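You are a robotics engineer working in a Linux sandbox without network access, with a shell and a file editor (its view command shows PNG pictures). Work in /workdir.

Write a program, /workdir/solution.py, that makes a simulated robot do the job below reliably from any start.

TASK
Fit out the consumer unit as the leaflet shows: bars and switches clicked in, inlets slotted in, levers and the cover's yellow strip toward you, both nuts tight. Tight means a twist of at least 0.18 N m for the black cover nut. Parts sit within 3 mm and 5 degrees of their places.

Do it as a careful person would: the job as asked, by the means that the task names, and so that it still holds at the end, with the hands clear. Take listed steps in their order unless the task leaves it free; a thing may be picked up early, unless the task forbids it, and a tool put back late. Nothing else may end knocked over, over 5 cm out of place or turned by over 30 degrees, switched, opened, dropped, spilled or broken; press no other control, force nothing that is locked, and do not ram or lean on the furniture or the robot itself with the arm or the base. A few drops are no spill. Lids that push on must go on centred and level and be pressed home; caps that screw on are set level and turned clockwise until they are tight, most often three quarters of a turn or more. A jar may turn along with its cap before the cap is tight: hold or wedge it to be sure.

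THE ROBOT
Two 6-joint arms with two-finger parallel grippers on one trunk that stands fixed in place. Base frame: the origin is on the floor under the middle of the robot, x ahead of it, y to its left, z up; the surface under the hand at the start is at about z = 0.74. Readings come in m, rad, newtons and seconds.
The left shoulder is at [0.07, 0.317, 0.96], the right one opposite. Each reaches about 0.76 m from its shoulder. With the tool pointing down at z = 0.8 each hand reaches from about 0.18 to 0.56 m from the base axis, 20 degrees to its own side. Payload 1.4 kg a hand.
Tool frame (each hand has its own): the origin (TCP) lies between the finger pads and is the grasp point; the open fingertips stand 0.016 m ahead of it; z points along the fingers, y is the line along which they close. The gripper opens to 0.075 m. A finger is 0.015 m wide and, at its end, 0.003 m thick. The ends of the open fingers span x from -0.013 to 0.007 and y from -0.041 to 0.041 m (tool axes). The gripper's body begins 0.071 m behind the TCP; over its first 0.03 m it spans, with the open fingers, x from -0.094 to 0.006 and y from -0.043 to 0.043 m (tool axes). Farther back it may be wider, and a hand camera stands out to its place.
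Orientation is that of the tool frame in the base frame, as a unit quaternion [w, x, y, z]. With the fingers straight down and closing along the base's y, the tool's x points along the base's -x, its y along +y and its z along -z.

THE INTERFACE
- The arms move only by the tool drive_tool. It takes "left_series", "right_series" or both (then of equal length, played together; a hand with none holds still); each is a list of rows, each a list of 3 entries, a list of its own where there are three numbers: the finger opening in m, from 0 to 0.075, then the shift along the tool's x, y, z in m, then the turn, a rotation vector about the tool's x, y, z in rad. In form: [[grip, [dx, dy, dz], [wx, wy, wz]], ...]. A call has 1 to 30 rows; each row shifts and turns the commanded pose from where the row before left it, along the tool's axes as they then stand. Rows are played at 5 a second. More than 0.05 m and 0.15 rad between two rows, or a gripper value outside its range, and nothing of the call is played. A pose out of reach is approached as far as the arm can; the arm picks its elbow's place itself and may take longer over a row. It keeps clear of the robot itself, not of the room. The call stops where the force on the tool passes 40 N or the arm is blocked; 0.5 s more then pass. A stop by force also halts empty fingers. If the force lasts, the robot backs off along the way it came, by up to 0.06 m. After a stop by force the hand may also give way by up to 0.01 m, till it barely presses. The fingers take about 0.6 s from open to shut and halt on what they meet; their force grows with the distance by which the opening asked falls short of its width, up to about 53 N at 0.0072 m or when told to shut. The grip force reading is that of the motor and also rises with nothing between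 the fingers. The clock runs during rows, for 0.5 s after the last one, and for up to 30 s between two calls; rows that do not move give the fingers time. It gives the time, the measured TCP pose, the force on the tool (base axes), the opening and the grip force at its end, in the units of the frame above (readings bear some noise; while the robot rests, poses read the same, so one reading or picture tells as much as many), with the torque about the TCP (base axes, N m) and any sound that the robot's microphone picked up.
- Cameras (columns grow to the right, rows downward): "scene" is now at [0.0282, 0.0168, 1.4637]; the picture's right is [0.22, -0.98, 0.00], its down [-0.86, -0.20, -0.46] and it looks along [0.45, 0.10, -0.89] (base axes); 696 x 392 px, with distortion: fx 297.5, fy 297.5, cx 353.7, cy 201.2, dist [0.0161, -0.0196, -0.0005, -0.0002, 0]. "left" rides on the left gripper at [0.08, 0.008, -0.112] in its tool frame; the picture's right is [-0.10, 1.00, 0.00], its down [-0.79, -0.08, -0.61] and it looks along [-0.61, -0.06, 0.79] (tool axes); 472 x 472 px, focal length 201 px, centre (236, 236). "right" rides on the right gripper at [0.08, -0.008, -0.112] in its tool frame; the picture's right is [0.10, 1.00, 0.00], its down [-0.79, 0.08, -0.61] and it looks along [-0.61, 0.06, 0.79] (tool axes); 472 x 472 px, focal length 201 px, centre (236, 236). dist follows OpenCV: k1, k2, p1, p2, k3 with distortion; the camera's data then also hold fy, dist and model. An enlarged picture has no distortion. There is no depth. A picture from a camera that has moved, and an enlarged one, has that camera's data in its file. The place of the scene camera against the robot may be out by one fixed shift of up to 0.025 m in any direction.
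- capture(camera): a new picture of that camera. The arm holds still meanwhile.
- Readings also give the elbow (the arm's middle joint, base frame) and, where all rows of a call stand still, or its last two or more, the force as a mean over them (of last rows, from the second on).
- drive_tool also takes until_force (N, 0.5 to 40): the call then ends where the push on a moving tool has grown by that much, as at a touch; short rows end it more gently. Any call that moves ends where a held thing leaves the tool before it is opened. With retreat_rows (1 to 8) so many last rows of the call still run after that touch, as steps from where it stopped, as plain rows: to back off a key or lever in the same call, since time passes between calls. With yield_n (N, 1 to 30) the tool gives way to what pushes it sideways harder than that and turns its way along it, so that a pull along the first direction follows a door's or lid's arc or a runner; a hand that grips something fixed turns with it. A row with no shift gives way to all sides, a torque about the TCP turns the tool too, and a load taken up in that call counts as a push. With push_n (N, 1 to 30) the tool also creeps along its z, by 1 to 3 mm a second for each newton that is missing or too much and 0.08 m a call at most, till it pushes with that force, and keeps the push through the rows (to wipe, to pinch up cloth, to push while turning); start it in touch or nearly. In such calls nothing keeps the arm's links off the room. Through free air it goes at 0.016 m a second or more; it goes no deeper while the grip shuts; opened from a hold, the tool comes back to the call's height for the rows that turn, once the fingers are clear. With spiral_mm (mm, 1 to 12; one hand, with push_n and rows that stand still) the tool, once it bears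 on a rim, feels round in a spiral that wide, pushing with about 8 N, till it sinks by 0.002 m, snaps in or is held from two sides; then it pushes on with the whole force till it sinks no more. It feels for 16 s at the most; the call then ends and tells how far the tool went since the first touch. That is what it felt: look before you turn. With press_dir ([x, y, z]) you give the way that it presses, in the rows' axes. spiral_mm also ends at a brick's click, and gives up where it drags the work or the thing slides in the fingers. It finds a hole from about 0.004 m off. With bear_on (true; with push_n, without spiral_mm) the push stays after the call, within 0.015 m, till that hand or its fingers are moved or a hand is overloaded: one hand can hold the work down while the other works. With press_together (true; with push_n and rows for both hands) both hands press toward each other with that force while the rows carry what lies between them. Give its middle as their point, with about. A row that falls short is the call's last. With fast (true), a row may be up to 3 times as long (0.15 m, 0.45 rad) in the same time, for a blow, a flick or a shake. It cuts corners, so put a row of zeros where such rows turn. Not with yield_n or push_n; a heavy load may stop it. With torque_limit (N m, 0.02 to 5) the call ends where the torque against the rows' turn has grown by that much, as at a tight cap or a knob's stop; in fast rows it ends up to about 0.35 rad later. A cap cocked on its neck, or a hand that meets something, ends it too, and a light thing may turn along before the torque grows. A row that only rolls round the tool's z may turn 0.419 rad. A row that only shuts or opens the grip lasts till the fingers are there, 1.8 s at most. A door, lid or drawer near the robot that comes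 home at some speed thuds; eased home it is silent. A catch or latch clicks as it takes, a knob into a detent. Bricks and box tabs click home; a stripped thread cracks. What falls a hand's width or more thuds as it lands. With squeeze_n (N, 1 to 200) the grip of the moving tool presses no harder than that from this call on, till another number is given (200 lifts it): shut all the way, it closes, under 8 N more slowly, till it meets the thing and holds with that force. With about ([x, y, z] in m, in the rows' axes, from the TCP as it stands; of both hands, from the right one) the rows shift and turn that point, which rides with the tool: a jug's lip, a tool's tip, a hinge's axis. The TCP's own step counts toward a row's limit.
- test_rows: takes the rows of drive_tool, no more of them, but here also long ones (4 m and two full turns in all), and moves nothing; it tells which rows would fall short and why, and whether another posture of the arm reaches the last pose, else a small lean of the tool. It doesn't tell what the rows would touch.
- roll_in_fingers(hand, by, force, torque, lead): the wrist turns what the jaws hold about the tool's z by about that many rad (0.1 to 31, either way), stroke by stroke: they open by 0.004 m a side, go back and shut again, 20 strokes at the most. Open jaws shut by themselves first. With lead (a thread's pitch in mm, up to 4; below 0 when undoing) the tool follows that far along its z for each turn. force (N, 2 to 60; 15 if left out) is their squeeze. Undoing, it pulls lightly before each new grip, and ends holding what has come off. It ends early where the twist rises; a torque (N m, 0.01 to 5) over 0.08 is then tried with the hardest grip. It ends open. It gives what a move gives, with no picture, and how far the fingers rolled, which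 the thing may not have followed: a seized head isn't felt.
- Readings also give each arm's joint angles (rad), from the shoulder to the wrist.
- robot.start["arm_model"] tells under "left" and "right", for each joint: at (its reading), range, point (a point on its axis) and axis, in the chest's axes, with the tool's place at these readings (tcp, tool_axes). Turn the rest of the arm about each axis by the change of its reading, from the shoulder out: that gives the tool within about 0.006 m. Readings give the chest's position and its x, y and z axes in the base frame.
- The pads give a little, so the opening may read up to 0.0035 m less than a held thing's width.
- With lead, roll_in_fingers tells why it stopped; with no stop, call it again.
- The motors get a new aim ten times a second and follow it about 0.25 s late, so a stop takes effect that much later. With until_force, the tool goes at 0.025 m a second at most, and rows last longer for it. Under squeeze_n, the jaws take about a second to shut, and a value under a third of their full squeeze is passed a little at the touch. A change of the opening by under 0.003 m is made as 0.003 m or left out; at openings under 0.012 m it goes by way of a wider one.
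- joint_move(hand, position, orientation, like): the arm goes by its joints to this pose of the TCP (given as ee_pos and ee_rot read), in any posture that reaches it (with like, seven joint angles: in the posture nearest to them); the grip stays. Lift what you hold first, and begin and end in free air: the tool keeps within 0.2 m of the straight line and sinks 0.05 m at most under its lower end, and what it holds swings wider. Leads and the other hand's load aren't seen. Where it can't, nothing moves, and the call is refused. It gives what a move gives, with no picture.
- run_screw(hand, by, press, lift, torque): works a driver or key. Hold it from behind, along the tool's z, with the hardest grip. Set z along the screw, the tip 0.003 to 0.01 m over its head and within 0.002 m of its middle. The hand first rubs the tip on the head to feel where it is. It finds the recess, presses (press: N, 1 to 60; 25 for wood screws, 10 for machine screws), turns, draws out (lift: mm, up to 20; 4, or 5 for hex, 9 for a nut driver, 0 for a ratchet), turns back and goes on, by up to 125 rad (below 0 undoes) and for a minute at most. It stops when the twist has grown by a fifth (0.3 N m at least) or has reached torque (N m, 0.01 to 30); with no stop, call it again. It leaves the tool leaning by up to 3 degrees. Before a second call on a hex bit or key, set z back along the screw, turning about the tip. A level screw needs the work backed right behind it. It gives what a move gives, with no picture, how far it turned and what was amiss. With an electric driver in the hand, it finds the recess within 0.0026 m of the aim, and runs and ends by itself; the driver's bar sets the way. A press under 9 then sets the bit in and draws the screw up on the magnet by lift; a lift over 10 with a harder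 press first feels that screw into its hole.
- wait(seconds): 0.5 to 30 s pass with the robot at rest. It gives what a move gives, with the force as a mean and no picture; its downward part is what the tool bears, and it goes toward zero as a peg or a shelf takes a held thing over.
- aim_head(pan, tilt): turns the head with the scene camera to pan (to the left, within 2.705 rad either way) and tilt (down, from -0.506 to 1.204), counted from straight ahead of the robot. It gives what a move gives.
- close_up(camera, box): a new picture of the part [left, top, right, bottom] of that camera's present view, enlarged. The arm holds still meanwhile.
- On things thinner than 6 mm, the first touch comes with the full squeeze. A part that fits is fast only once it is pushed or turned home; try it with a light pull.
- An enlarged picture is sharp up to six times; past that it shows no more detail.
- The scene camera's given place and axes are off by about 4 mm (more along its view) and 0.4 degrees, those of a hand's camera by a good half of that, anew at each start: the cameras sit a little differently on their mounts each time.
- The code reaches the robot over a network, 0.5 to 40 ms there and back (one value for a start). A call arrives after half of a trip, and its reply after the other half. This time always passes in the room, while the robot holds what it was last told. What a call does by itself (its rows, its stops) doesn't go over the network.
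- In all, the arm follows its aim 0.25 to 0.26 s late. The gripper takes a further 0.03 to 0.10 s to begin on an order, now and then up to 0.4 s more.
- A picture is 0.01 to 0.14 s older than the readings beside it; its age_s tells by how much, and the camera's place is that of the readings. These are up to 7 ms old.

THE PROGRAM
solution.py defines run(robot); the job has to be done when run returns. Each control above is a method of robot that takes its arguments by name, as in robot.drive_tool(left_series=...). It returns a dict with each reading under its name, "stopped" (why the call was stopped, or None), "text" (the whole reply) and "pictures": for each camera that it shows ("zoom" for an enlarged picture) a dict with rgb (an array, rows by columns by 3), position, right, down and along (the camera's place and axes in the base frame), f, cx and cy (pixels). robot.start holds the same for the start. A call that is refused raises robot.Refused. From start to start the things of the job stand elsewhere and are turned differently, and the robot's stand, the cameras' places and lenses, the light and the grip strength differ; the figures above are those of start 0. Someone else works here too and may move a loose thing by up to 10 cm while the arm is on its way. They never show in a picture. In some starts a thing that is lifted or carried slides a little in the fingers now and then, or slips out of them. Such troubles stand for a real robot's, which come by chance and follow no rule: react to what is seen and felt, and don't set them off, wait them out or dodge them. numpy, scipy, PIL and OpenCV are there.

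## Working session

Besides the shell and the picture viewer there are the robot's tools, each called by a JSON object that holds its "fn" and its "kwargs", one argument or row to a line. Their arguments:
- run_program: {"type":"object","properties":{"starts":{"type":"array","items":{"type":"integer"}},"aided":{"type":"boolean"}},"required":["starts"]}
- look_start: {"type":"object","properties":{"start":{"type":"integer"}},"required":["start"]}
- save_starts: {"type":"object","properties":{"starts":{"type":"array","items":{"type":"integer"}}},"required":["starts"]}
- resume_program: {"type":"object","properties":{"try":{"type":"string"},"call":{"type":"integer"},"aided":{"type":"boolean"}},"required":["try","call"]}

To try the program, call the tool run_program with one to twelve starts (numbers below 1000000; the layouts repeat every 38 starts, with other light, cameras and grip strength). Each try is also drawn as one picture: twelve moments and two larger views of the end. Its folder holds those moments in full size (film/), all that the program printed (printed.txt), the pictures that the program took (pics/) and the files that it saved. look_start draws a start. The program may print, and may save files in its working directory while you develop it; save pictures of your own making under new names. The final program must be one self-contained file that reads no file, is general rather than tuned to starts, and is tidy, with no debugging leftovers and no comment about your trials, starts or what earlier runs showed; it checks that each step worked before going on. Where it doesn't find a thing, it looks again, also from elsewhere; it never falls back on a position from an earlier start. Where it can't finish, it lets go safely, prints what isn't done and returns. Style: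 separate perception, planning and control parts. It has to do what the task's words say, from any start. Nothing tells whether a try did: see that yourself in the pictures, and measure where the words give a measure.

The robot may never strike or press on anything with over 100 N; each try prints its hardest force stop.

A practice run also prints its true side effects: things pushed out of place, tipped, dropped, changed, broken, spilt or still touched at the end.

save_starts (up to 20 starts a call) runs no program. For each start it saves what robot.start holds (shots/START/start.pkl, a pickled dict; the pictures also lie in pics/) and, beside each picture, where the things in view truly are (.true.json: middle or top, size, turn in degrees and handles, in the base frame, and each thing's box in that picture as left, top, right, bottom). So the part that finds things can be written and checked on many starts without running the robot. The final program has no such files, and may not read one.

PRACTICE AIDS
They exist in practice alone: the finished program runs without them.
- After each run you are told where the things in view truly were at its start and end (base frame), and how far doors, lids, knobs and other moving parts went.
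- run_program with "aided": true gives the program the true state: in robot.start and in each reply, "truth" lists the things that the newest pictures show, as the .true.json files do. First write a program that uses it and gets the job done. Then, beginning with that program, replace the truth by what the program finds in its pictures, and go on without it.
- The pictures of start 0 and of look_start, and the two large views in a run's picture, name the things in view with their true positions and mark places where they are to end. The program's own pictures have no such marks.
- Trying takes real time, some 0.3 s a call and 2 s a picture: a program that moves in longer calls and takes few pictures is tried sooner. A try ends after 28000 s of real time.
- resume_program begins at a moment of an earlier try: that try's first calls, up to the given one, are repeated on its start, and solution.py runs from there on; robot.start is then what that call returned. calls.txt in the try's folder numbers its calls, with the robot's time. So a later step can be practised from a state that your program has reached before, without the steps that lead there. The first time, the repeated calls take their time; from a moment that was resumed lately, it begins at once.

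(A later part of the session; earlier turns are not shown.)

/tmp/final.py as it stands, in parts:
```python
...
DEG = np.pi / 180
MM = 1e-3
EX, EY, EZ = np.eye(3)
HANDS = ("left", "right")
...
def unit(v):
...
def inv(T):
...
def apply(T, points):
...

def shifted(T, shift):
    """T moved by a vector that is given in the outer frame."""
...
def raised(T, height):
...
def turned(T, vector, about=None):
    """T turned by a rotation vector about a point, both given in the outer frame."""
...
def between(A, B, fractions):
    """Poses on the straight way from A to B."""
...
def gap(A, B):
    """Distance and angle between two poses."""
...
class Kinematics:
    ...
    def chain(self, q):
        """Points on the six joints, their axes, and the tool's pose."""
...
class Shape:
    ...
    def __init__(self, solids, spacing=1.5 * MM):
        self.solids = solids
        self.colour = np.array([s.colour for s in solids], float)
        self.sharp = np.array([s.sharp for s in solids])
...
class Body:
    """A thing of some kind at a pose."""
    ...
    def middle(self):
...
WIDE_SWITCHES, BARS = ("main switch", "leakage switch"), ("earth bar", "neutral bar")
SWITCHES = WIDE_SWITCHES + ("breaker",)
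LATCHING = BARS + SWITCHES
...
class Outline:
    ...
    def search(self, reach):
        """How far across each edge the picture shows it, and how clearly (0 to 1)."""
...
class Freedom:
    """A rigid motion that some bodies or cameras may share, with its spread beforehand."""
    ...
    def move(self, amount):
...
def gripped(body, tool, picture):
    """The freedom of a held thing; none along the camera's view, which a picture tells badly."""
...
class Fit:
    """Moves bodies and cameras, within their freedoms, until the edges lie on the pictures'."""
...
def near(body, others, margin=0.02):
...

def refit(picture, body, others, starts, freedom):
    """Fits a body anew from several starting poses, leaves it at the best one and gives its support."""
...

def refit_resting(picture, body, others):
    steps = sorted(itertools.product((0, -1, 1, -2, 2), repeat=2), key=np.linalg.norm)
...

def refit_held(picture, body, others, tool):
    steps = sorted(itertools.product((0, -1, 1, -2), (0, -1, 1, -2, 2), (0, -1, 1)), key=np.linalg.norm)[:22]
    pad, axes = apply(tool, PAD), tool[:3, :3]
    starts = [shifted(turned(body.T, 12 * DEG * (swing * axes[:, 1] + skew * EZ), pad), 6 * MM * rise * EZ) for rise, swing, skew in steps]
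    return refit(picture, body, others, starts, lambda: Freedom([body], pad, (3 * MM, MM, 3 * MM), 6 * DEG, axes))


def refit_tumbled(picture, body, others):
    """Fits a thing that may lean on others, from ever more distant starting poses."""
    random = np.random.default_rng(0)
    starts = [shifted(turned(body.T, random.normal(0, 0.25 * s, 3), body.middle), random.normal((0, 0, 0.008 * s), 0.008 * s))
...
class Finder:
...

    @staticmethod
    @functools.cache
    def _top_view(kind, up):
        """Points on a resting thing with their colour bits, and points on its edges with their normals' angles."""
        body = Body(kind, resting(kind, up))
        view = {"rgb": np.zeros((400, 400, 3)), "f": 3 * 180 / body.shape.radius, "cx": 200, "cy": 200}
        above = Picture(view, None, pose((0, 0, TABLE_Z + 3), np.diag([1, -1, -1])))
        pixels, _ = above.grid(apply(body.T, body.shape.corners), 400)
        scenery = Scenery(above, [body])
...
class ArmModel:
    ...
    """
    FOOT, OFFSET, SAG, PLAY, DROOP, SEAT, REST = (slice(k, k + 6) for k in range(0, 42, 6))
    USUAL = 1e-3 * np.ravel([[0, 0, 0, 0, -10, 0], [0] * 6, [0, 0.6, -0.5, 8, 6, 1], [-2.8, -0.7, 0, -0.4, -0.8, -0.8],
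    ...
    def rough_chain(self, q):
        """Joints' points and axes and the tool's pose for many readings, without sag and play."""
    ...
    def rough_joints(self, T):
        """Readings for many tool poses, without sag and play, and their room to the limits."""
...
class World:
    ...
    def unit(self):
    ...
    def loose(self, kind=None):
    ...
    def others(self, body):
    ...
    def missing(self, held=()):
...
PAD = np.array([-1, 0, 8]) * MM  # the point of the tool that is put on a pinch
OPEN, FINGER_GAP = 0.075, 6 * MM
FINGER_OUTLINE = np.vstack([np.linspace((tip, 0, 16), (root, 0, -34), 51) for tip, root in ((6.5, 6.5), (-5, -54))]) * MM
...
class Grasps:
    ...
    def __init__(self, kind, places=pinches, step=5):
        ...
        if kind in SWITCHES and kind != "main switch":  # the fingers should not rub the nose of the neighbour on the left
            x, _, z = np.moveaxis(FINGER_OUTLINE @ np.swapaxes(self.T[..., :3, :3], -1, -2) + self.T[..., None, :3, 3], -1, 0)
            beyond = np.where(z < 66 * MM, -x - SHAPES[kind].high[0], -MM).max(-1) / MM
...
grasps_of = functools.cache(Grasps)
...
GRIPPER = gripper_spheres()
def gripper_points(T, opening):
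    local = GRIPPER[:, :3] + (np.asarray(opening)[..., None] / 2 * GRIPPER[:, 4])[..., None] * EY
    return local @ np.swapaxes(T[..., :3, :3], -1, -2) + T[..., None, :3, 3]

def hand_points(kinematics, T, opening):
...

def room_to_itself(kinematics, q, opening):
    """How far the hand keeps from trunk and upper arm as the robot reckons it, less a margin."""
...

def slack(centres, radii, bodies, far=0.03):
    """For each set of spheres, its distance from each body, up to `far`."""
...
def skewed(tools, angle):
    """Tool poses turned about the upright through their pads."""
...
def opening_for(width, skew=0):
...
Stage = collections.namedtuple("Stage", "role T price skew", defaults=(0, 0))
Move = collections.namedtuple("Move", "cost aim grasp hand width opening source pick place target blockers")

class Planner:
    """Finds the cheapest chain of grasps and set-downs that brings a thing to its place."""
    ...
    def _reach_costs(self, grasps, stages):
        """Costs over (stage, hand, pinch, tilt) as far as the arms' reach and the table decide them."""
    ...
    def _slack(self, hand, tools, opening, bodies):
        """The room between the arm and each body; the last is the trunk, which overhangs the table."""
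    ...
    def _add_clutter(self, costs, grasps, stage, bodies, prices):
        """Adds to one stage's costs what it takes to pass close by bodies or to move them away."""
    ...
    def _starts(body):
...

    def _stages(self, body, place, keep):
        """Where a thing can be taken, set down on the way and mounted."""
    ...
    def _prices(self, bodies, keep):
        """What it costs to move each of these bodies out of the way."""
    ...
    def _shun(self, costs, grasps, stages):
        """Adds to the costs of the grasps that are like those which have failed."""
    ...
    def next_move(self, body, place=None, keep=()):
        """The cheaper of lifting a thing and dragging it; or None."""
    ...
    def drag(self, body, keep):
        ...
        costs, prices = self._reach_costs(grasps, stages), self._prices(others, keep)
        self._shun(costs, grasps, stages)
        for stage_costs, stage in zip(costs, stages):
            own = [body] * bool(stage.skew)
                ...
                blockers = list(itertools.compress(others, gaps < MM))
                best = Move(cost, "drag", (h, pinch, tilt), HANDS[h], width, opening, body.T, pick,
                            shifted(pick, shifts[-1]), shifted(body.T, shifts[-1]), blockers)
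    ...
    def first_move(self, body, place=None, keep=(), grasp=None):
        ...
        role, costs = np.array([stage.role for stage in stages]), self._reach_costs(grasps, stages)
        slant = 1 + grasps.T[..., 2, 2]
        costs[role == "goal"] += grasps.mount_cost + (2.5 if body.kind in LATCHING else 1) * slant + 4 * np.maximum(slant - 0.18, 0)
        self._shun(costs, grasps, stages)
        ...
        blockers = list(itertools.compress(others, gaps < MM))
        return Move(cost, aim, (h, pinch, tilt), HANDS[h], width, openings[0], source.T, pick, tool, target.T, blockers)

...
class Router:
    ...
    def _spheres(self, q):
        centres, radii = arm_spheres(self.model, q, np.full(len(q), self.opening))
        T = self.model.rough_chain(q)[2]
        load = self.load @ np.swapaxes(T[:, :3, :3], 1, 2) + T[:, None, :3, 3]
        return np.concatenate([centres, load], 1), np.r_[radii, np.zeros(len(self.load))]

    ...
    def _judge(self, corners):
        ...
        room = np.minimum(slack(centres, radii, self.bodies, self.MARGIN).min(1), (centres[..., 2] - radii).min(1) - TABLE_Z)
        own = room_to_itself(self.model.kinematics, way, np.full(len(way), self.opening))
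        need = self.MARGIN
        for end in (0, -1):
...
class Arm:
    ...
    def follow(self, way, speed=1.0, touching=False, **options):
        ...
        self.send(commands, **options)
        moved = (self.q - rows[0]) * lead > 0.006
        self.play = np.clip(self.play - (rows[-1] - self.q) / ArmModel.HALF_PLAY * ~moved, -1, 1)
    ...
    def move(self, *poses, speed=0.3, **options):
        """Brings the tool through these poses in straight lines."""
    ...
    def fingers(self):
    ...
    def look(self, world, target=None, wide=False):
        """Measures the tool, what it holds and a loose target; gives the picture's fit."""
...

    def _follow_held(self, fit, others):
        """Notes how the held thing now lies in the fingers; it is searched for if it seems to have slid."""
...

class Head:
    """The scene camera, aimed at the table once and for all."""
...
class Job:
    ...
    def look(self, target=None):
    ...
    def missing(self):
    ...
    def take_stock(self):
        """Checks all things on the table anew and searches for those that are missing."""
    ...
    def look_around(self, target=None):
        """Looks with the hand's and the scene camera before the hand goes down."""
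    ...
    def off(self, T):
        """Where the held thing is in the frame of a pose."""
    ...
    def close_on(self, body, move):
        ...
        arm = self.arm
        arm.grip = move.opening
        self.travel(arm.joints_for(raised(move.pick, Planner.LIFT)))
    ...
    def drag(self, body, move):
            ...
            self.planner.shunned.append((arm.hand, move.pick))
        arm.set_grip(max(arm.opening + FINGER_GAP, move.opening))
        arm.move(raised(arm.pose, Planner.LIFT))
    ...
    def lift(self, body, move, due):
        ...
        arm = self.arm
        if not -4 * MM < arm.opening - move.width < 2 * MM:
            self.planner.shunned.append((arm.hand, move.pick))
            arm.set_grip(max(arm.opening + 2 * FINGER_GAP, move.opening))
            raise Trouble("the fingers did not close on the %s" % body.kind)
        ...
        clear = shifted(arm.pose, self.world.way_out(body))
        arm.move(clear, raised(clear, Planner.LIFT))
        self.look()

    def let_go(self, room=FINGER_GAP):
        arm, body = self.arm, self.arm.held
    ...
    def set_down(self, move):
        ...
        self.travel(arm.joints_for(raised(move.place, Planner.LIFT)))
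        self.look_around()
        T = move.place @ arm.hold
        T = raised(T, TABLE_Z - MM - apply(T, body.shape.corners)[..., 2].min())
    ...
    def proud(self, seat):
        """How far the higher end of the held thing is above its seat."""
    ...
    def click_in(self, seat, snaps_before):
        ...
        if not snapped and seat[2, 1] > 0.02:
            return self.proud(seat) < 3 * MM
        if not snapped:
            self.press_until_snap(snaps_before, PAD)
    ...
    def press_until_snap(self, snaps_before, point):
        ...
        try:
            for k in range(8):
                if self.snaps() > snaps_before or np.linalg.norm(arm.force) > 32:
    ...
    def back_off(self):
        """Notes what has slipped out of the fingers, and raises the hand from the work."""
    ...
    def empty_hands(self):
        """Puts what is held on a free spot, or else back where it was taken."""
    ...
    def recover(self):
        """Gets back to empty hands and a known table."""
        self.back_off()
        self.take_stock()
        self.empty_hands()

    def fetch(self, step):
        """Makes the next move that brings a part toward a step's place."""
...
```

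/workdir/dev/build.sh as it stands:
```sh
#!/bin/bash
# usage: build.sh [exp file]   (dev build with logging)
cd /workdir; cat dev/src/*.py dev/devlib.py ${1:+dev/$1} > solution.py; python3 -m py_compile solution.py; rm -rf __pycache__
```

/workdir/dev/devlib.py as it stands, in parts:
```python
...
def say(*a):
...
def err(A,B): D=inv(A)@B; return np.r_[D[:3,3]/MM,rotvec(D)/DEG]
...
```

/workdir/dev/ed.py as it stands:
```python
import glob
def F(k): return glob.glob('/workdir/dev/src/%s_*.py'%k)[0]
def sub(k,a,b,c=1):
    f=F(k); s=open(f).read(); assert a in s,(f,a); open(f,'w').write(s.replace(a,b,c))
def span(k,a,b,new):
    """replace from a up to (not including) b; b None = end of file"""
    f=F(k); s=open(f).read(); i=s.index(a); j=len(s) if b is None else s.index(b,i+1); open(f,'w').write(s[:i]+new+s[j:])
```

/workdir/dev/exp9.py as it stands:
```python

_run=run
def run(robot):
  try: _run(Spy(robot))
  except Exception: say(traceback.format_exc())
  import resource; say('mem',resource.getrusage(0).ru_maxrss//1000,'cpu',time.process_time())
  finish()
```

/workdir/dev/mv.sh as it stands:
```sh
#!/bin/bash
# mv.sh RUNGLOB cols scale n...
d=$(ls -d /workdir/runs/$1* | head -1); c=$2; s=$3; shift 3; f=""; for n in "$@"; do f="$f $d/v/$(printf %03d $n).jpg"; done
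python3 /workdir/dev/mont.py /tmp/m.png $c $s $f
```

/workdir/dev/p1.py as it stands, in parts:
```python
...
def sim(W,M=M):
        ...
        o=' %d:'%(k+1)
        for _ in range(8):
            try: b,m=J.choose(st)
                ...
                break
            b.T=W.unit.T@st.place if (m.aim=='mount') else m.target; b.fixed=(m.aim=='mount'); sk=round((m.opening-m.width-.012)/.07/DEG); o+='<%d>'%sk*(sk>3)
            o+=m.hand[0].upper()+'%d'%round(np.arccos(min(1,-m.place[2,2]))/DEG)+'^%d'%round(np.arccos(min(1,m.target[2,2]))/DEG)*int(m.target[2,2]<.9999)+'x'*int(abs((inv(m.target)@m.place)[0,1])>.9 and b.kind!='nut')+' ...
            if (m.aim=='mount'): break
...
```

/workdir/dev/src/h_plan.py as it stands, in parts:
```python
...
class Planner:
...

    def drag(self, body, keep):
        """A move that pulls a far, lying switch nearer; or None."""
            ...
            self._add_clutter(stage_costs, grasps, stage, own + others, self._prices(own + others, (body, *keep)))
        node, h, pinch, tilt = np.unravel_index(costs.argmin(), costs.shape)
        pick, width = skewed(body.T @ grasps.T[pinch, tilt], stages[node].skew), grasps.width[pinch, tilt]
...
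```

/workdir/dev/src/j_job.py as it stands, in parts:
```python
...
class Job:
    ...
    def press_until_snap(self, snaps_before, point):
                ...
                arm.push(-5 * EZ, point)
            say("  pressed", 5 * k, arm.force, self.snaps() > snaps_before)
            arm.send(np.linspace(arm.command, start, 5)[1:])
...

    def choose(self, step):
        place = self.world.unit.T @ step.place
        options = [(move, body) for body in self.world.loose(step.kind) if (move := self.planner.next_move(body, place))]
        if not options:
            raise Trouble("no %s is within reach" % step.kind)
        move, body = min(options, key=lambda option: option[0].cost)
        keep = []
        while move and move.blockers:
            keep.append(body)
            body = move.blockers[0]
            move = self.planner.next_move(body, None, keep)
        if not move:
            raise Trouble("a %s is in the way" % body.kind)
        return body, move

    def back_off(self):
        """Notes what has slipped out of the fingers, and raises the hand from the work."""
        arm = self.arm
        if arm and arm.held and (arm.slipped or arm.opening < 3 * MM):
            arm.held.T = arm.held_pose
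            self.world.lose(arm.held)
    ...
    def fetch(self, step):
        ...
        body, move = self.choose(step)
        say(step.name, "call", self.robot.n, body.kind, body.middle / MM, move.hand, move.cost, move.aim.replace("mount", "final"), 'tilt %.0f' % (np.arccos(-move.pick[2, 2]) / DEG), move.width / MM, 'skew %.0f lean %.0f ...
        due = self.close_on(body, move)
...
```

```bash
cd /workdir/dev && sed -n '1p;11,30p' ../runs/039_start22/log.txt | sed 's/  */ /g' | cut -c1-220; ./mv.sh 039_start22 3 0.5 11 12 14
```

```text
 21 survey 21 #1
 63 look #9 l (0.85,1684) corr [0.7 0.0 1.0] 0.4
 65 look #10 l (0.86,758) corr [0.0 0.6 0.5] 0.1
 65 CK 41 move
 68 earth bar (part 1) call 41 breaker [407.2 278.0 776.5] left 1.02 set down tilt 0 44.20 skew -0 lean 0
 73 look #11 l (0.91,1516) corr [-0.6 0.0 0.4] 0.2
 75 look #12 l (0.90,808) corr [0.4 0.1 0.1] 0.1
 75 at [ 1.7 -1.5 1.2 0.3 0.5 0.3]
 79 !! 50 drive_tool stopped in row 6 (left hand): the held thing left the tool; the commanded pose is now the measured one []
 79 TROUBLE the left arm fell short: stopped in row 6 (left hand): the held thing left the tool; the commanded pose is now the measured one
 91 found [('breaker', array([422.3, 277.7, 776.5]), array([0.0, 0.0, 1.0]), (0.78, np.float64(0.81)))] #13
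 91 CK 66 move
 95 earth bar (part 1) call 66 earth bar [341.3 281.6 746.5] left 4.32 set down tilt 5 26.00 skew 0 lean 0
 100 look #14 l (0.88,1026) corr [ 0.8 -0.1 -0.2] 0.2
 103 look #15 l (0.82,525) corr [ 0.4 -0.2 -0.1] 0.1
 103 at [0.6 0.2 0.1 0.1 0.0 0.2]
 107 look #16 l (0.89,905) corr [-0.0 -0.1 0.0] 0.1 held (0.86,127)
 107 hold [-1.1 1.1 -0.5 -0.0 0.0 0.4] 23.10 w 0.54
 113 look #17 l (0.86,622) corr [-0.3 -0.0 0.4] 0.0 held (0.88,124)
 116 down [ 0.4 0.8 -0.3 0.1 -0.1 -0.1] w 0.50
 118 look #18 l (0.86,661) corr [-0.3 -0.1 -0.3] 0.0
```

View /tmp/m.png

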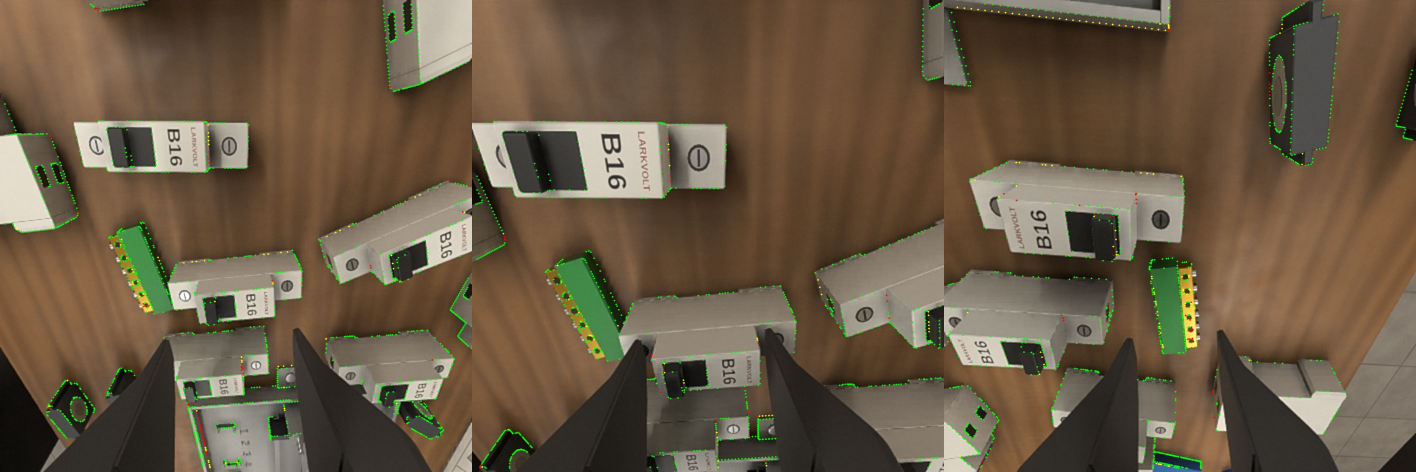

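```bash
cd /workdir/dev && python3 - <<'E'
exec(open('ed.py').read())
# skewed grasps
sub('h','"cost aim grasp hand width opening source pick place target blockers"','"cost aim grasp hand width skew source pick place target blockers"')
sub('h','HANDS[h], width, opening, body.T, pick,','HANDS[h], width, stages[node].skew, body.T, pick,')
sub('h','HANDS[h], width, openings[0], source.T','HANDS[h], width, source.skew, source.T')
sub('j','arm.grip = move.opening','arm.grip = opening_for(move.width, move.skew)')
sub('j','max(arm.opening + FINGER_GAP, move.opening)','max(arm.opening + FINGER_GAP, opening_for(move.width, move.skew))')
sub('j','max(arm.opening + 2 * FINGER_GAP, move.opening)','max(arm.opening + 2 * FINGER_GAP, opening_for(move.width, move.skew))')
sub('j','(move.opening - move.width - 2 * FINGER_GAP) / .07 / DEG','abs(move.skew) / DEG')
sub('j','arm.opening - move.width < 2 * MM:','arm.opening - move.width < 2 * MM + 0.017 * abs(move.skew):')
sub('j','''        arm.move(clear, raised(clear, Planner.LIFT))
''','''        arm.move(clear, raised(clear, Planner.LIFT))
        if move.skew:  # the fingers may or may not have turned it
            arm.choose_hold(between(arm.hold, inv(move.pick) @ move.source, (0, 1, 0.5)))
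''')
span('i','    def _follow_held','class Head','''    def choose_hold(self, holds):
        """Finds out in which of these ways the held thing lies in the fingers."""
        picture, tool = self.picture(), self.pose
        refit(picture, self.held, self.fingers(), tool @ holds, lambda: gripped(self.held, tool, picture))
        self.hold = inv(tool) @ self.held.T

    def _follow_held(self, fit, others):
        """Notes how the held thing now lies in the fingers; it is searched for if it seems to have slid."""
        body, tool = self.held, fit.picture.T @ inv(self.mount)
        hold, support = inv(tool) @ body.T, fit.support(body)[0]
        slid = np.linalg.norm(apply(hold @ inv(self.hold), PAD) - PAD) > 2.5 * MM
        if support > 0.45:
            self.hold = hold
        if slid or support < 0.6:
            better = refit_held(fit.picture, body, others, tool)
            say("  refit", support, better, slid, err(self.hold, inv(tool) @ body.T))
            if better > max(0.55, support + (0.03 if slid else 0.15)):
                self.hold = inv(tool) @ body.T


''')
span('e','def refit(picture','def refit_resting','''def refit(picture, body, others, starts, freedom, turn_price=0):
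    """Fits a body anew from several starting poses, leaves it at the best one and gives its support."""
    before, best, most = body.T, body.T, 0
    for body.T in starts:
        support = Fit([picture], [body], [freedom()], others, (20, 10, 5, 3), 200).support()[0]
        support -= turn_price * max(gap(body.T, before)[1] - 3 * DEG, 0)
        if support > most + 0.02:
            best, most = body.T, support
        if most > 0.8:
            break
    body.T = best
    return most


''')
span('e','def refit_held','def refit_tumbled','''def refit_held(picture, body, others, tool):
    """Fits a thing that may have slid between the pads or, less likely, swung there."""
    steps = sorted(itertools.product((0, -1, 1, -2), (0, -1, 1, -2, 2)), key=np.linalg.norm)
    pad, axes = apply(tool, PAD), tool[:3, :3]
    starts = [raised(turned(body.T, 12 * DEG * swing * axes[:, 1], pad), 6 * MM * rise) for rise, swing in steps]
    shift, turn = np.array([3, 1, 3]) * MM, np.array([1.5, 6, 1.5]) * DEG
    return refit(picture, body, others, starts, lambda: Freedom([body], pad, shift, turn, axes), turn_price=0.8)


''')
# tilt cost
span('h','        slant = 1 + grasps.T[..., 2, 2]\n','        self._shun(costs, grasps, stages)\n        if grasp','''        costs[role == "goal"] += grasps.mount_cost + self._slant_costs(body.kind, grasps)
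''')
sub('h','''    def _stages(self, body, place, keep):''','''    @staticmethod
    def _slant_costs(kind, grasps):
        """A slanted hand presses badly, and its camera then sees a nut's bore or an inlet's length badly."""
        slant = 1 + grasps.T[..., 2, 2]
        unseen = 12 * np.maximum(slant - 0.1, 0) * (grasps.width < 0.03) * (kind in ("inlet", "nut"))
        return (2.5 if kind in LATCHING else 1) * slant + 4 * np.maximum(slant - 0.18, 0) + unseen

    def _stages(self, body, place, keep):''')
# learning from the run-up
sub('i','moved = (self.q - rows[0]) * lead > 0.006','moved = ((self.q - rows[[0, -4]]) * lead).max(0) > 0.006')
sub('j','            return self.proud(seat) < 3 * MM\n','            return self.proud(seat) < 3 * MM and self.off(seat)[1] > -1.5 * MM\n')
# load against the own arm
span('h','def room_to_itself','def slack','''def room_to_itself(kinematics, q, opening, load=np.zeros((0, 3))):
    """How far hand and load keep from the upper arm, and the hand from the trunk as the robot reckons it, less a margin."""
    joints, _, T = kinematics.chain(q)
    centres = hand_points(kinematics, T, opening)
    upper, offsets = joints[:, 2:3] - joints[:, 1:2], np.concatenate([centres, apply_each(T, load)], 1) - joints[:, 1:2]
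    along = np.clip((offsets * upper).sum(2, keepdims=True) / kinematics.UPPER ** 2, -0.3, 1)
    to_arm = (np.linalg.norm(offsets - along * upper, axis=2) - np.r_[GRIPPER[:, 3], [0.01] * len(load)]).min(1) - 0.05
    radii = GRIPPER[:, 3] + 0.026 * (np.arange(len(GRIPPER)) == 0)
    return np.minimum(to_arm, slack(centres, radii, [Body("trunk", np.eye(4))], 0.04)[:, 0]) - 7 * MM


''')
sub('a','''def shifted(T, shift):''','''def apply_each(poses, points):
    return points @ np.swapaxes(poses[..., :3, :3], -1, -2) + poses[..., None, :3, 3]


def shifted(T, shift):''')
sub('h','FINGER_OUTLINE @ np.swapaxes(self.T[..., :3, :3], -1, -2) + self.T[..., None, :3, 3]','apply_each(self.T, FINGER_OUTLINE)')
sub('h','return local @ np.swapaxes(T[..., :3, :3], -1, -2) + T[..., None, :3, 3]','return apply_each(T, local)')
sub('h','''        T = self.model.rough_chain(q)[2]
        load = self.load @ np.swapaxes(T[:, :3, :3], 1, 2) + T[:, None, :3, 3]
''','''        load = apply_each(self.model.rough_chain(q)[2], self.load)
''')
sub('h','np.full(len(way), self.opening))\n','np.full(len(way), self.opening), self.load)\n')
sub('j','''        self.back_off()
        self.take_stock()
''','''        self.back_off()
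        if not self.missing():
            self.empty_hands()
        self.take_stock()
''')
sub('j','''        self.look_around()
        T = move.place @ arm.hold''','''        if body.kind == "cover":  # it hides the table from the cameras
            self.look()
        else:
            self.look_around()
        T = move.place @ arm.hold''')
sub('j','for k in range(8):','for _ in range(8):'); sub('j','5 * k, arm.force','5 * _, arm.force')
sub('b','        self.solids = solids\n','')
sub('f','FOOT, OFFSET, SAG, PLAY, DROOP, SEAT, REST = (slice(k, k + 6) for k in range(0, 42, 6))','FOOT, OFFSET, SEAT, REST = (slice(k, k + 6) for k in (0, 6, 30, 36))')
E
sed -i 's/sk=round((m.opening-m.width-.012)\/.07\/DEG)/sk=round(abs(m.skew)\/DEG)/' p1.py; grep -n "move.opening\|m\.opening" src/*.py; python3 final.py /tmp/final.py; ./build.sh exp9.py; cat mkworlds.py; W=200 ./part.sh 039_start35 1 70 'CK|wood|found|look|rests' | head -24
```

```text
src/j_job.py:88:        return Router(self.world, arm.model, max(arm.opening, arm.grip), load)
src/j_job.py:204:        say("  drag", arm.opening / MM, shift / MM, arm.kinematics.bend(arm.q))
src/j_job.py:205:        if arm.opening > move.width - 6 * MM:
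src/j_job.py:210:        arm.set_grip(max(arm.opening + FINGER_GAP, opening_for(move.width, move.skew)))
src/j_job.py:217:        if not -4 * MM < arm.opening - move.width < 2 * MM + 0.017 * abs(move.skew):
src/j_job.py:219:            say("  opening", arm.opening / MM)
src/j_job.py:220:            arm.set_grip(max(arm.opening + 2 * FINGER_GAP, opening_for(move.width, move.skew)))
src/j_job.py:233:        say("  hold", err(np.eye(4), arm.hold @ grasp), arm.opening / MM, 'w', arm.lag.values[-1])
src/j_job.py:238:        arm.set_grip(arm.opening + 2 * room)
src/j_job.py:459:            if not 0.02 < arm.opening < 0.028:
src/j_job.py:463:            say("  twist", stopped, done, 'h', (nut.T[2, 3] - self.world.unit.T[2, 3]) / MM - COVER_SEAT - COVER_TOP, err(nut.T @ stroke[done], arm.pose), arm.force, arm.reply[arm.hand + "_ft_torque"][2], arm.opening / MM)
src/j_job.py:487:        if arm and arm.held and (arm.slipped or arm.opening < 3 * MM):
src/j_job.py:491:            arm.set_grip(arm.opening + 2 * FINGER_GAP)
used once: ['run']
undefined: []
attrs never read: []
2488 lines; over 130: 9
exec(open('/workdir/dev/off.py').read())
for d in sorted(glob.glob('/workdir/runs/0[3-9]*')):
    s=int(d.split('start')[1])%38; f='/workdir/data/world_%d.pkl'%s
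    if os.path.exists(f) or not os.path.exists(d+'/ck'): continue
    n=min(int(x[:-4]) for x in os.listdir(d+'/ck'))
    if n<70: pickle.dump(ck(d.split('/')[-1],n)[0].world,open(f,'wb'))
o=[]
for s in range(38):
    f='/workdir/data/world_%d.pkl'%s
    if not os.path.exists(f): print('no',s,end='; '); continue
    W=pickle.load(open(f,'rb')); r=[apply(inv(W.unit.T),W.trunk.T[:3,3]+(.06,y,0))[:2]/MM for y in (.3,-.3)]
    o.append((r[1][1],s,r))
for _,s,r in sorted(o)[:12]: print('\n',s,'L',r[0].round(),'R',r[1].round(),end='')
 63 earth bar (part 1) call 37 nut [236.3 215.9 753.2] left 1.04 set down tilt 15 24.00 skew 0 lean 0
 70 at [-0.4 -1.4 -0.2 0.2 -0.3 0.1]
 73 hold [0.0 -0.0 -0.3 0.2 0.2 0.0] 23.90 w 0.10
 79 down [1.4 -0.4 0.9 -0.1 -0.2 -0.1] w 0.10
 85 earth bar (part 1) call 54 earth bar [248.0 269.1 746.5] left 4.66 set down tilt 15 60.00 skew -0 lean 0
 91 at [0.9 0.2 0.2 0.1 0.1 0.0]
 95 hold [-0.8 0.3 -0.7 0.0 -0.4 0.1] 59.10 w 0.46
 101 down [1.6 1.1 2.2 -0.5 0.1 0.2] w 0.41
 108 earth bar (part 1) call 71 earth bar [308.2 -44.5 746.5] right 3.73 set down tilt 5 60.00 skew -0 lean 0
 122 at [-1.2 0.9 -2.1 0.1 -0.0 -0.2]
 126 hold [-1.1 -0.0 -0.2 0.1 0.3 0.1] 59.10 w 0.52
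 137 down [1.6 0.8 0.3 0.0 -0.2 0.1] w 0.52
 141 earth bar (part 1) call 94 earth bar [400.8 -496.8 746.5] right 2.64 set down tilt 35 60.00 skew -0 lean 0
 147 at [0.2 -3.5 -0.8 0.6 -0.1 0.3]
 151 hold [-0.1 0.5 0.2 0.3 0.3 0.2] 59.10 w 0.48
 165 down [0.2 -0.4 0.7 -0.1 0.3 -0.1] w 0.46
 167 earth bar (part 1) call 113 earth bar [310.0 -61.4 753.0] left 1.15 final tilt 0 13.00 skew 0 lean 0
 181 at [-0.8 0.8 -0.1 0.1 -0.3 0.1]
 181 opening 0.00
 182 TROUBLE the fingers did not close on the earth bar
 193 review earth bar 0.01 125
 214 earth bar (part 1) call 151 earth bar [297.9 3.2 753.0] left 1.18 final tilt 0 13.00 skew 0 lean 0
 226 at [-1.5 -1.5 0.5 0.1 0.0 0.1]
 229 hold [0.5 -0.1 1.3 -0.2 -0.4 0.2] 12.00 w 0.55
```

```bash
cd /workdir/dev && python3 mkworlds.py >/dev/null; (python3 p1.py $(seq 0 2 37) > /tmp/p1a.txt 2>&1 &  python3 p1.py $(seq 1 2 37) > /tmp/p1b.txt 2>&1; wait); cat /tmp/p1a.txt /tmp/p1b.txt | python3 -c "
import sys,re
for l in sorted(sys.stdin,key=lambda l:int(l.split()[0]) if l[0].isdigit() else 99):
    t=re.findall(r' \d+:\S*(?:\*\*[^\]]*\])?',l); print(l.split()[0],''.join(x for x in t if re.search(r'\*|~|<[23]\d',x) or x.startswith(' 17') and re.search(r'\^|[LR][45]\d',x)) if t else l[:200],end=' | ')"
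```

```text
0  8:**no 13:<33>llL5/1.1 17:R40/2.3 | 1  | 2  8:~lllL20/1.6 13:**no | 3  17:R35^2/2.6 | 4  1:<22>llL10/1.2 17:rR30^2/2.6 | 5  13:~llR15/1.2 | 6  1:**no 7:**no | 7  | 8  8:<11>~<11>llR15/1.3 | 9  | 10  | 11  | 12  13:l~l<11>llR15/1.2 | 13  | 14  13:<22>lR35/2.1 | 15  8:l~**no 19:**no | 16  | 17  | 18  17:rL55/4.5 | 19  | 20  | 21  8:<11>~<11>llL20/1.5 | 22  | 23  | 24  13:~<11>lR35/2.0 | 25  | 26  8:~llL20/1.6 | 27  | 28  | 29  | 30  | 31  17:R30^5/3.5 | 32  8:ll<11>~<11>lR30/1.5 | 33  17:rR30^5/3.4 | 34  17:R40/2.5 | 35  | 36  13:<22>rrR10/1.1 | 37  17:R35^2/2.6 | 
```

```bash
cd /workdir/dev && cat /tmp/p1a.txt /tmp/p1b.txt | grep -E "^(0|2|6|15) " | grep -oE "^[0-9]+ |[0-9]+:[^ ]*\*\*[^:]*"; python3 - <<'E'
exec(open('/workdir/dev/p1.py').read().split("if __name__")[0])
for s in (0,2,15):
    W=world(s); print(s,W.trunk.T[:2,3]/MM,[(b.kind[:4],b.middle[:2]/MM,b.T[2,:3].round(),round(np.arctan2(b.T[1,1],b.T[0,1])/DEG)) for b in W.loose() if b.kind in WIDE_SWITCHES])
E
```

```text
0 
8:**no main switch is within reach[] 9
2 
13:**no leakage switch is within re[[0.84, 0.26]] 14
6 
1:**no earth bar is within reach[] 2
7:**no inlet is within reach[] 8
15 
8:l~**no main switch is within reach[[0.68, 0.33]] 9
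19:**no nut is within reach[[0.69, 0.06]]
0 [-16.0   0.0] [('leak', array([637.1, 478.3]), array([1.0, 0.0, 0.0]), -75), ('leak', array([522.9, 286.1]), array([1.0, 0.0, 0.0]), 105)]
2 [18.0 -5.0] [('main', array([702.5, 309.6]), array([1.0, 0.0, 0.0]), -179), ('leak', array([836.0, 257.4]), array([1.0, 0.0, 0.0]), -86), ('leak', array([647.7, 218.3]), array([0.0, 0.0, 1.0]), -10)]
15 [ -6.0 -15.0] [('main', array([742.4, 337.3]), array([1.0, 0.0, 0.0]), -87), ('leak', array([377.7, 310.8]), array([1.0, 0.0, 0.0]), 83), ('leak', array([490.4, 447.2]), array([1.0, 0.0, 0.0]), 142)]
```

```bash
cd /workdir/dev; python3 sm.py 036 | cut -c1-400; ls ../runs | grep -E "start(15|53|91|2|40|78)$" | tr '\n' ' '; cat > why2.py <<'E'
# why2.py LAYOUT PART : offline state at a part and its options
exec(open('/workdir/dev/p1.py').read().split("if __name__")[0])
def upto(s,part):
    W=world(s); keep_=STEPS[:]; del STEPS[part-1:]; sim(W); STEPS[:]=keep_; return W,Planner(W,M),STEPS[part-1]
def explain(W,P,step):
  place=W.unit.T@step.place; g=grasps_of(step.kind)
  for b in W.loose(step.kind):
    S=P._starts(b); c=P._reach_costs(g,S); o=W.others(b); cnt=collections.Counter()
    for n,h,p,t in np.argwhere(np.isfinite(c)):
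        tool=skewed(S[n].T@g.T[p,t],S[n].skew)[None]; gaps=P._slack(HANDS[h],tool,opening_for(g.width[p,t:t+1],S[n].skew),[b]*bool(S[n].skew)+o)[0]
        cnt[HANDS[h],tuple(sorted({x.kind for x,y in zip([b]*bool(S[n].skew)+o,gaps) if y<MM}))]+=1
    print(b.kind,b.middle/MM,'in unit',apply(inv(W.unit.T),b.middle)/MM,cnt.most_common(8))
if __name__=='__main__': explain(*upto(int(sys.argv[1]),int(sys.argv[2])))
E
python3 why2.py 15 19; python3 why2.py 15 1 >/dev/null; python3 - <<'E'
exec(open('/workdir/dev/why2.py').read().split("if __name__=='__main__': explain")[0])
W,P,st=upto(15,1); explain(W,P,STEPS[18])
W,P,st=upto(15,8); J=Job.__new__(Job); J.world=W; J.planner=P
for _ in range(2):
    b,m=J.choose(st); print(b.kind,m.aim,m.target[:3,3]/MM); b.T=m.target
explain(W,P,st)
E
```

```text
036_start2 8:l T 89
036_start24 8:l~ T 95
036_start53 8:ll~ T 119
005_start2 014_start40 033_start15 034_start53 035_start2 035_start53 036_start2 036_start53 037_start78 nut [685.1  59.9 753.2] in unit [-117.7  149.4   13.2] [(('left', ('cover',)), 26), (('left', ('cover', 'nut', 'unit')), 12), (('left', ('cover', 'main switch', 'unit')), 4), (('left', ('cover', 'unit')), 2)]
nut [635.3 118.5 753.2] in unit [-175.7   98.9   13.2] [(('left', ('unit',)), 116), (('left', ('breaker', 'unit')), 64), (('left', ('breaker',)), 32), (('left', ()), 22)]
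nut [685.1  59.9 753.2] in unit [-117.7  149.4   13.2] [(('left', ('breaker',)), 26), (('left', ('unit',)), 16), (('left', ('breaker', 'unit')), 2)]
breaker set down [370.0 435.0 740.0]
main switch drag [646.0 332.4 757.9]
main switch [682.5 334.0 757.9] in unit [-391.7  143.2   17.9] []
```

```bash
cd /workdir/dev && python3 - <<'E'
exec(open('ed.py').read())
span('h','    def drag(self, body, keep):','        node, h, pinch, tilt = np.unravel_index(costs.argmin()','''    def _pick_costs(self, body, grasps, others, keep=()):
        """The costs over (start, hand, pinch, tilt) of taking a thing among these others."""
        stages = self._starts(body)
        costs = self._reach_costs(grasps, stages)
        for stage_costs, stage in zip(costs, stages):
            bodies = [body] * bool(stage.skew) + others
            self._add_clutter(stage_costs, grasps, stage, bodies, self._prices(bodies, (body, *keep)))
        return costs

    def hemmed_in(self, part, place):
        """The loose things that would be much harder to take once a part is in its place."""
        now = [body for body in self.world.others(None) if body.fixed]
        mounted = Body(part.kind, place)

        def cost(body, others):
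            return self._pick_costs(body, grasps_of(body.kind), others, others).min()

        return [body for body in near(mounted, self.world.loose(), 0.12)
                if body is not part and cost(body, [mounted] + now) > cost(body, now) + 1]

    def drag(self, body, keep):
        """A move that pulls a far, lying switch nearer; or None."""
        homes = np.array([(self.models[hand].kinematics.root - body.middle) * (1, 1, 0) for hand in HANDS])
        if body.kind not in SWITCHES or abs(body.T[2, 0]) < 0.9 or np.linalg.norm(homes, axis=1).min() < 0.58:
            return None
        grasps, others, stages = grasps_of(body.kind, pulls, 2), self.world.others(body), self._starts(body)
        costs, prices = self._pick_costs(body, grasps, others, keep), self._prices(others, keep)
        self._shun(costs, grasps, stages)
''')
span('j','    def choose(self, step):','    def back_off','''    def choose(self, step):
        """The thing to move next, and how: the cheapest part for the step, or what has to give way to it."""
        place, planner = self.world.unit.T @ step.place, self.planner
        options = [(move, body) for body in self.world.loose(step.kind) if (move := planner.next_move(body, place))]
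        if not options:
            raise Trouble("no %s is within reach" % step.kind)
        move, body = min(options, key=lambda option: option[0].cost)
        for other in planner.hemmed_in(body, place) if move.aim == "mount" else ():
            if rescue := planner.next_move(other):
                move, body = rescue, other
        keep = []
        while move and move.blockers:
            keep.append(body)
            body = move.blockers[0]
            move = planner.next_move(body, None, keep)
        if not move:
            raise Trouble("a %s is in the way" % body.kind)
        return body, move

''')
E
./build.sh exp9.py; sed -i "s/else m.hand\[0\] if m.aim!='drag' else '~'/else (m.hand[0] if m.aim!='drag' else '~')+('(%s)'%b.kind[:2])*(b.kind!=st.kind)/" p1.py
(python3 p1.py 15 > /tmp/a.txt & python3 p1.py 36; wait; cat /tmp/a.txt); python3 - <<'E'
exec(open('/workdir/dev/why2.py').read().split("if __name__=='__main__': explain")[0])
W,P,st=upto(2,1); b=max(W.loose('leakage switch'),key=lambda b:b.middle[0]); W.bodies=[x for x in W.bodies if x.fixed or x is b]
print(M['left'].rough_chain(np.zeros(6))[0][0]/MM)
for k in range(12):
    m=P.drag(b,())
    if m: print(k*3,m.cost,m.width,m.skew/DEG,np.arccos(-m.pick[2,2])/DEG,M['left'].rough_joints(m.pick)); break
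    b.T=shifted(b.T,-3*MM*EX)
E
grep -h "part 13).*drag" ../runs/037_start78/log.txt | cut -c1-170; python3 - <<'E'
exec(open('/workdir/dev/off.py').read())
for d in sorted(glob.glob('/workdir/runs/03[3-9]*')):
    try: j=ck(d.split('/')[-1],max(int(x[:-4]) for x in os.listdir(d+'/ck')))[0]
    except Exception: continue
    if int(d.split('start')[1])%38==2: print(d[-12:],j.arms['left'].model.rough_chain(np.zeros(6))[0][0]/MM,j.arms['left'].kinematics.root/MM,j.world.unit.T[:2,3]/MM,j.world.trunk.T[:2,3]/MM)
E
```

```text
36 [477.6 -82.4] 59s  1:rR10/1.3 2:llR0/1.1 3:llR0/1.1 4:L35x/2.0 5:R25/1.6 6:R20x/1.9 7:R15/1.7 8:llL10/1.3 9:llR15/1.4 10:R35/1.9 11:L30/2.3 12:L35/2.5 13:<22>rrR10/1.1 14:lR5/1.4 15:lR0/1.3 16:lR0/1.3 17:rR5/1.2 18:L10/1.2 19:R20/1.2
15 [534.1 -55.8] 43s  1:rL10/1.4 2:lR15/1.5 3:lrR5/1.2 4:L40x/2.5 5:R45x/2.9 6:R40x/2.4 7:rR35x/2.1 8:l(br)~~~lrL20/1.6 9:lR35/2.4 10:R40/2.6 11:lR20/1.9 12:lR20/1.8 13:lR35/2.0 14:lR10/1.6 15:lR5/1.5 16:<11>lR5/1.4 17:l(nu)R35/2.2 18:L25/1.3 19:lR20/1.2
[ 68.4 294.9 960.8]
6 6.5682460775284115 0.0232 0.0 58.00000000000003 (array([-0.0,  1.5, -1.1,  0.1,  0.1, -0.1]), array(0.1))
 884 leakage switch (part 13) call 543 leakage switch [804.8 247.4 757.9] left 5.69 drag tilt 56 23.20 skew -0 lean 0
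 908 leakage switch (part 13) call 560 leakage switch [717.3 252.3 757.9] left 4.75 drag tilt 48 23.20 skew -0 lean 0
s/035_start2 [ 90.9 298.2 959.7] [ 59.9 300.1 960.0] [533.9 -38.7] [18.0 -5.0]
/037_start78 [ 59.6 288.1 957.4] [ 60.1 299.9 960.1] [503.6 -49.1] [-12.0 -15.0]
```

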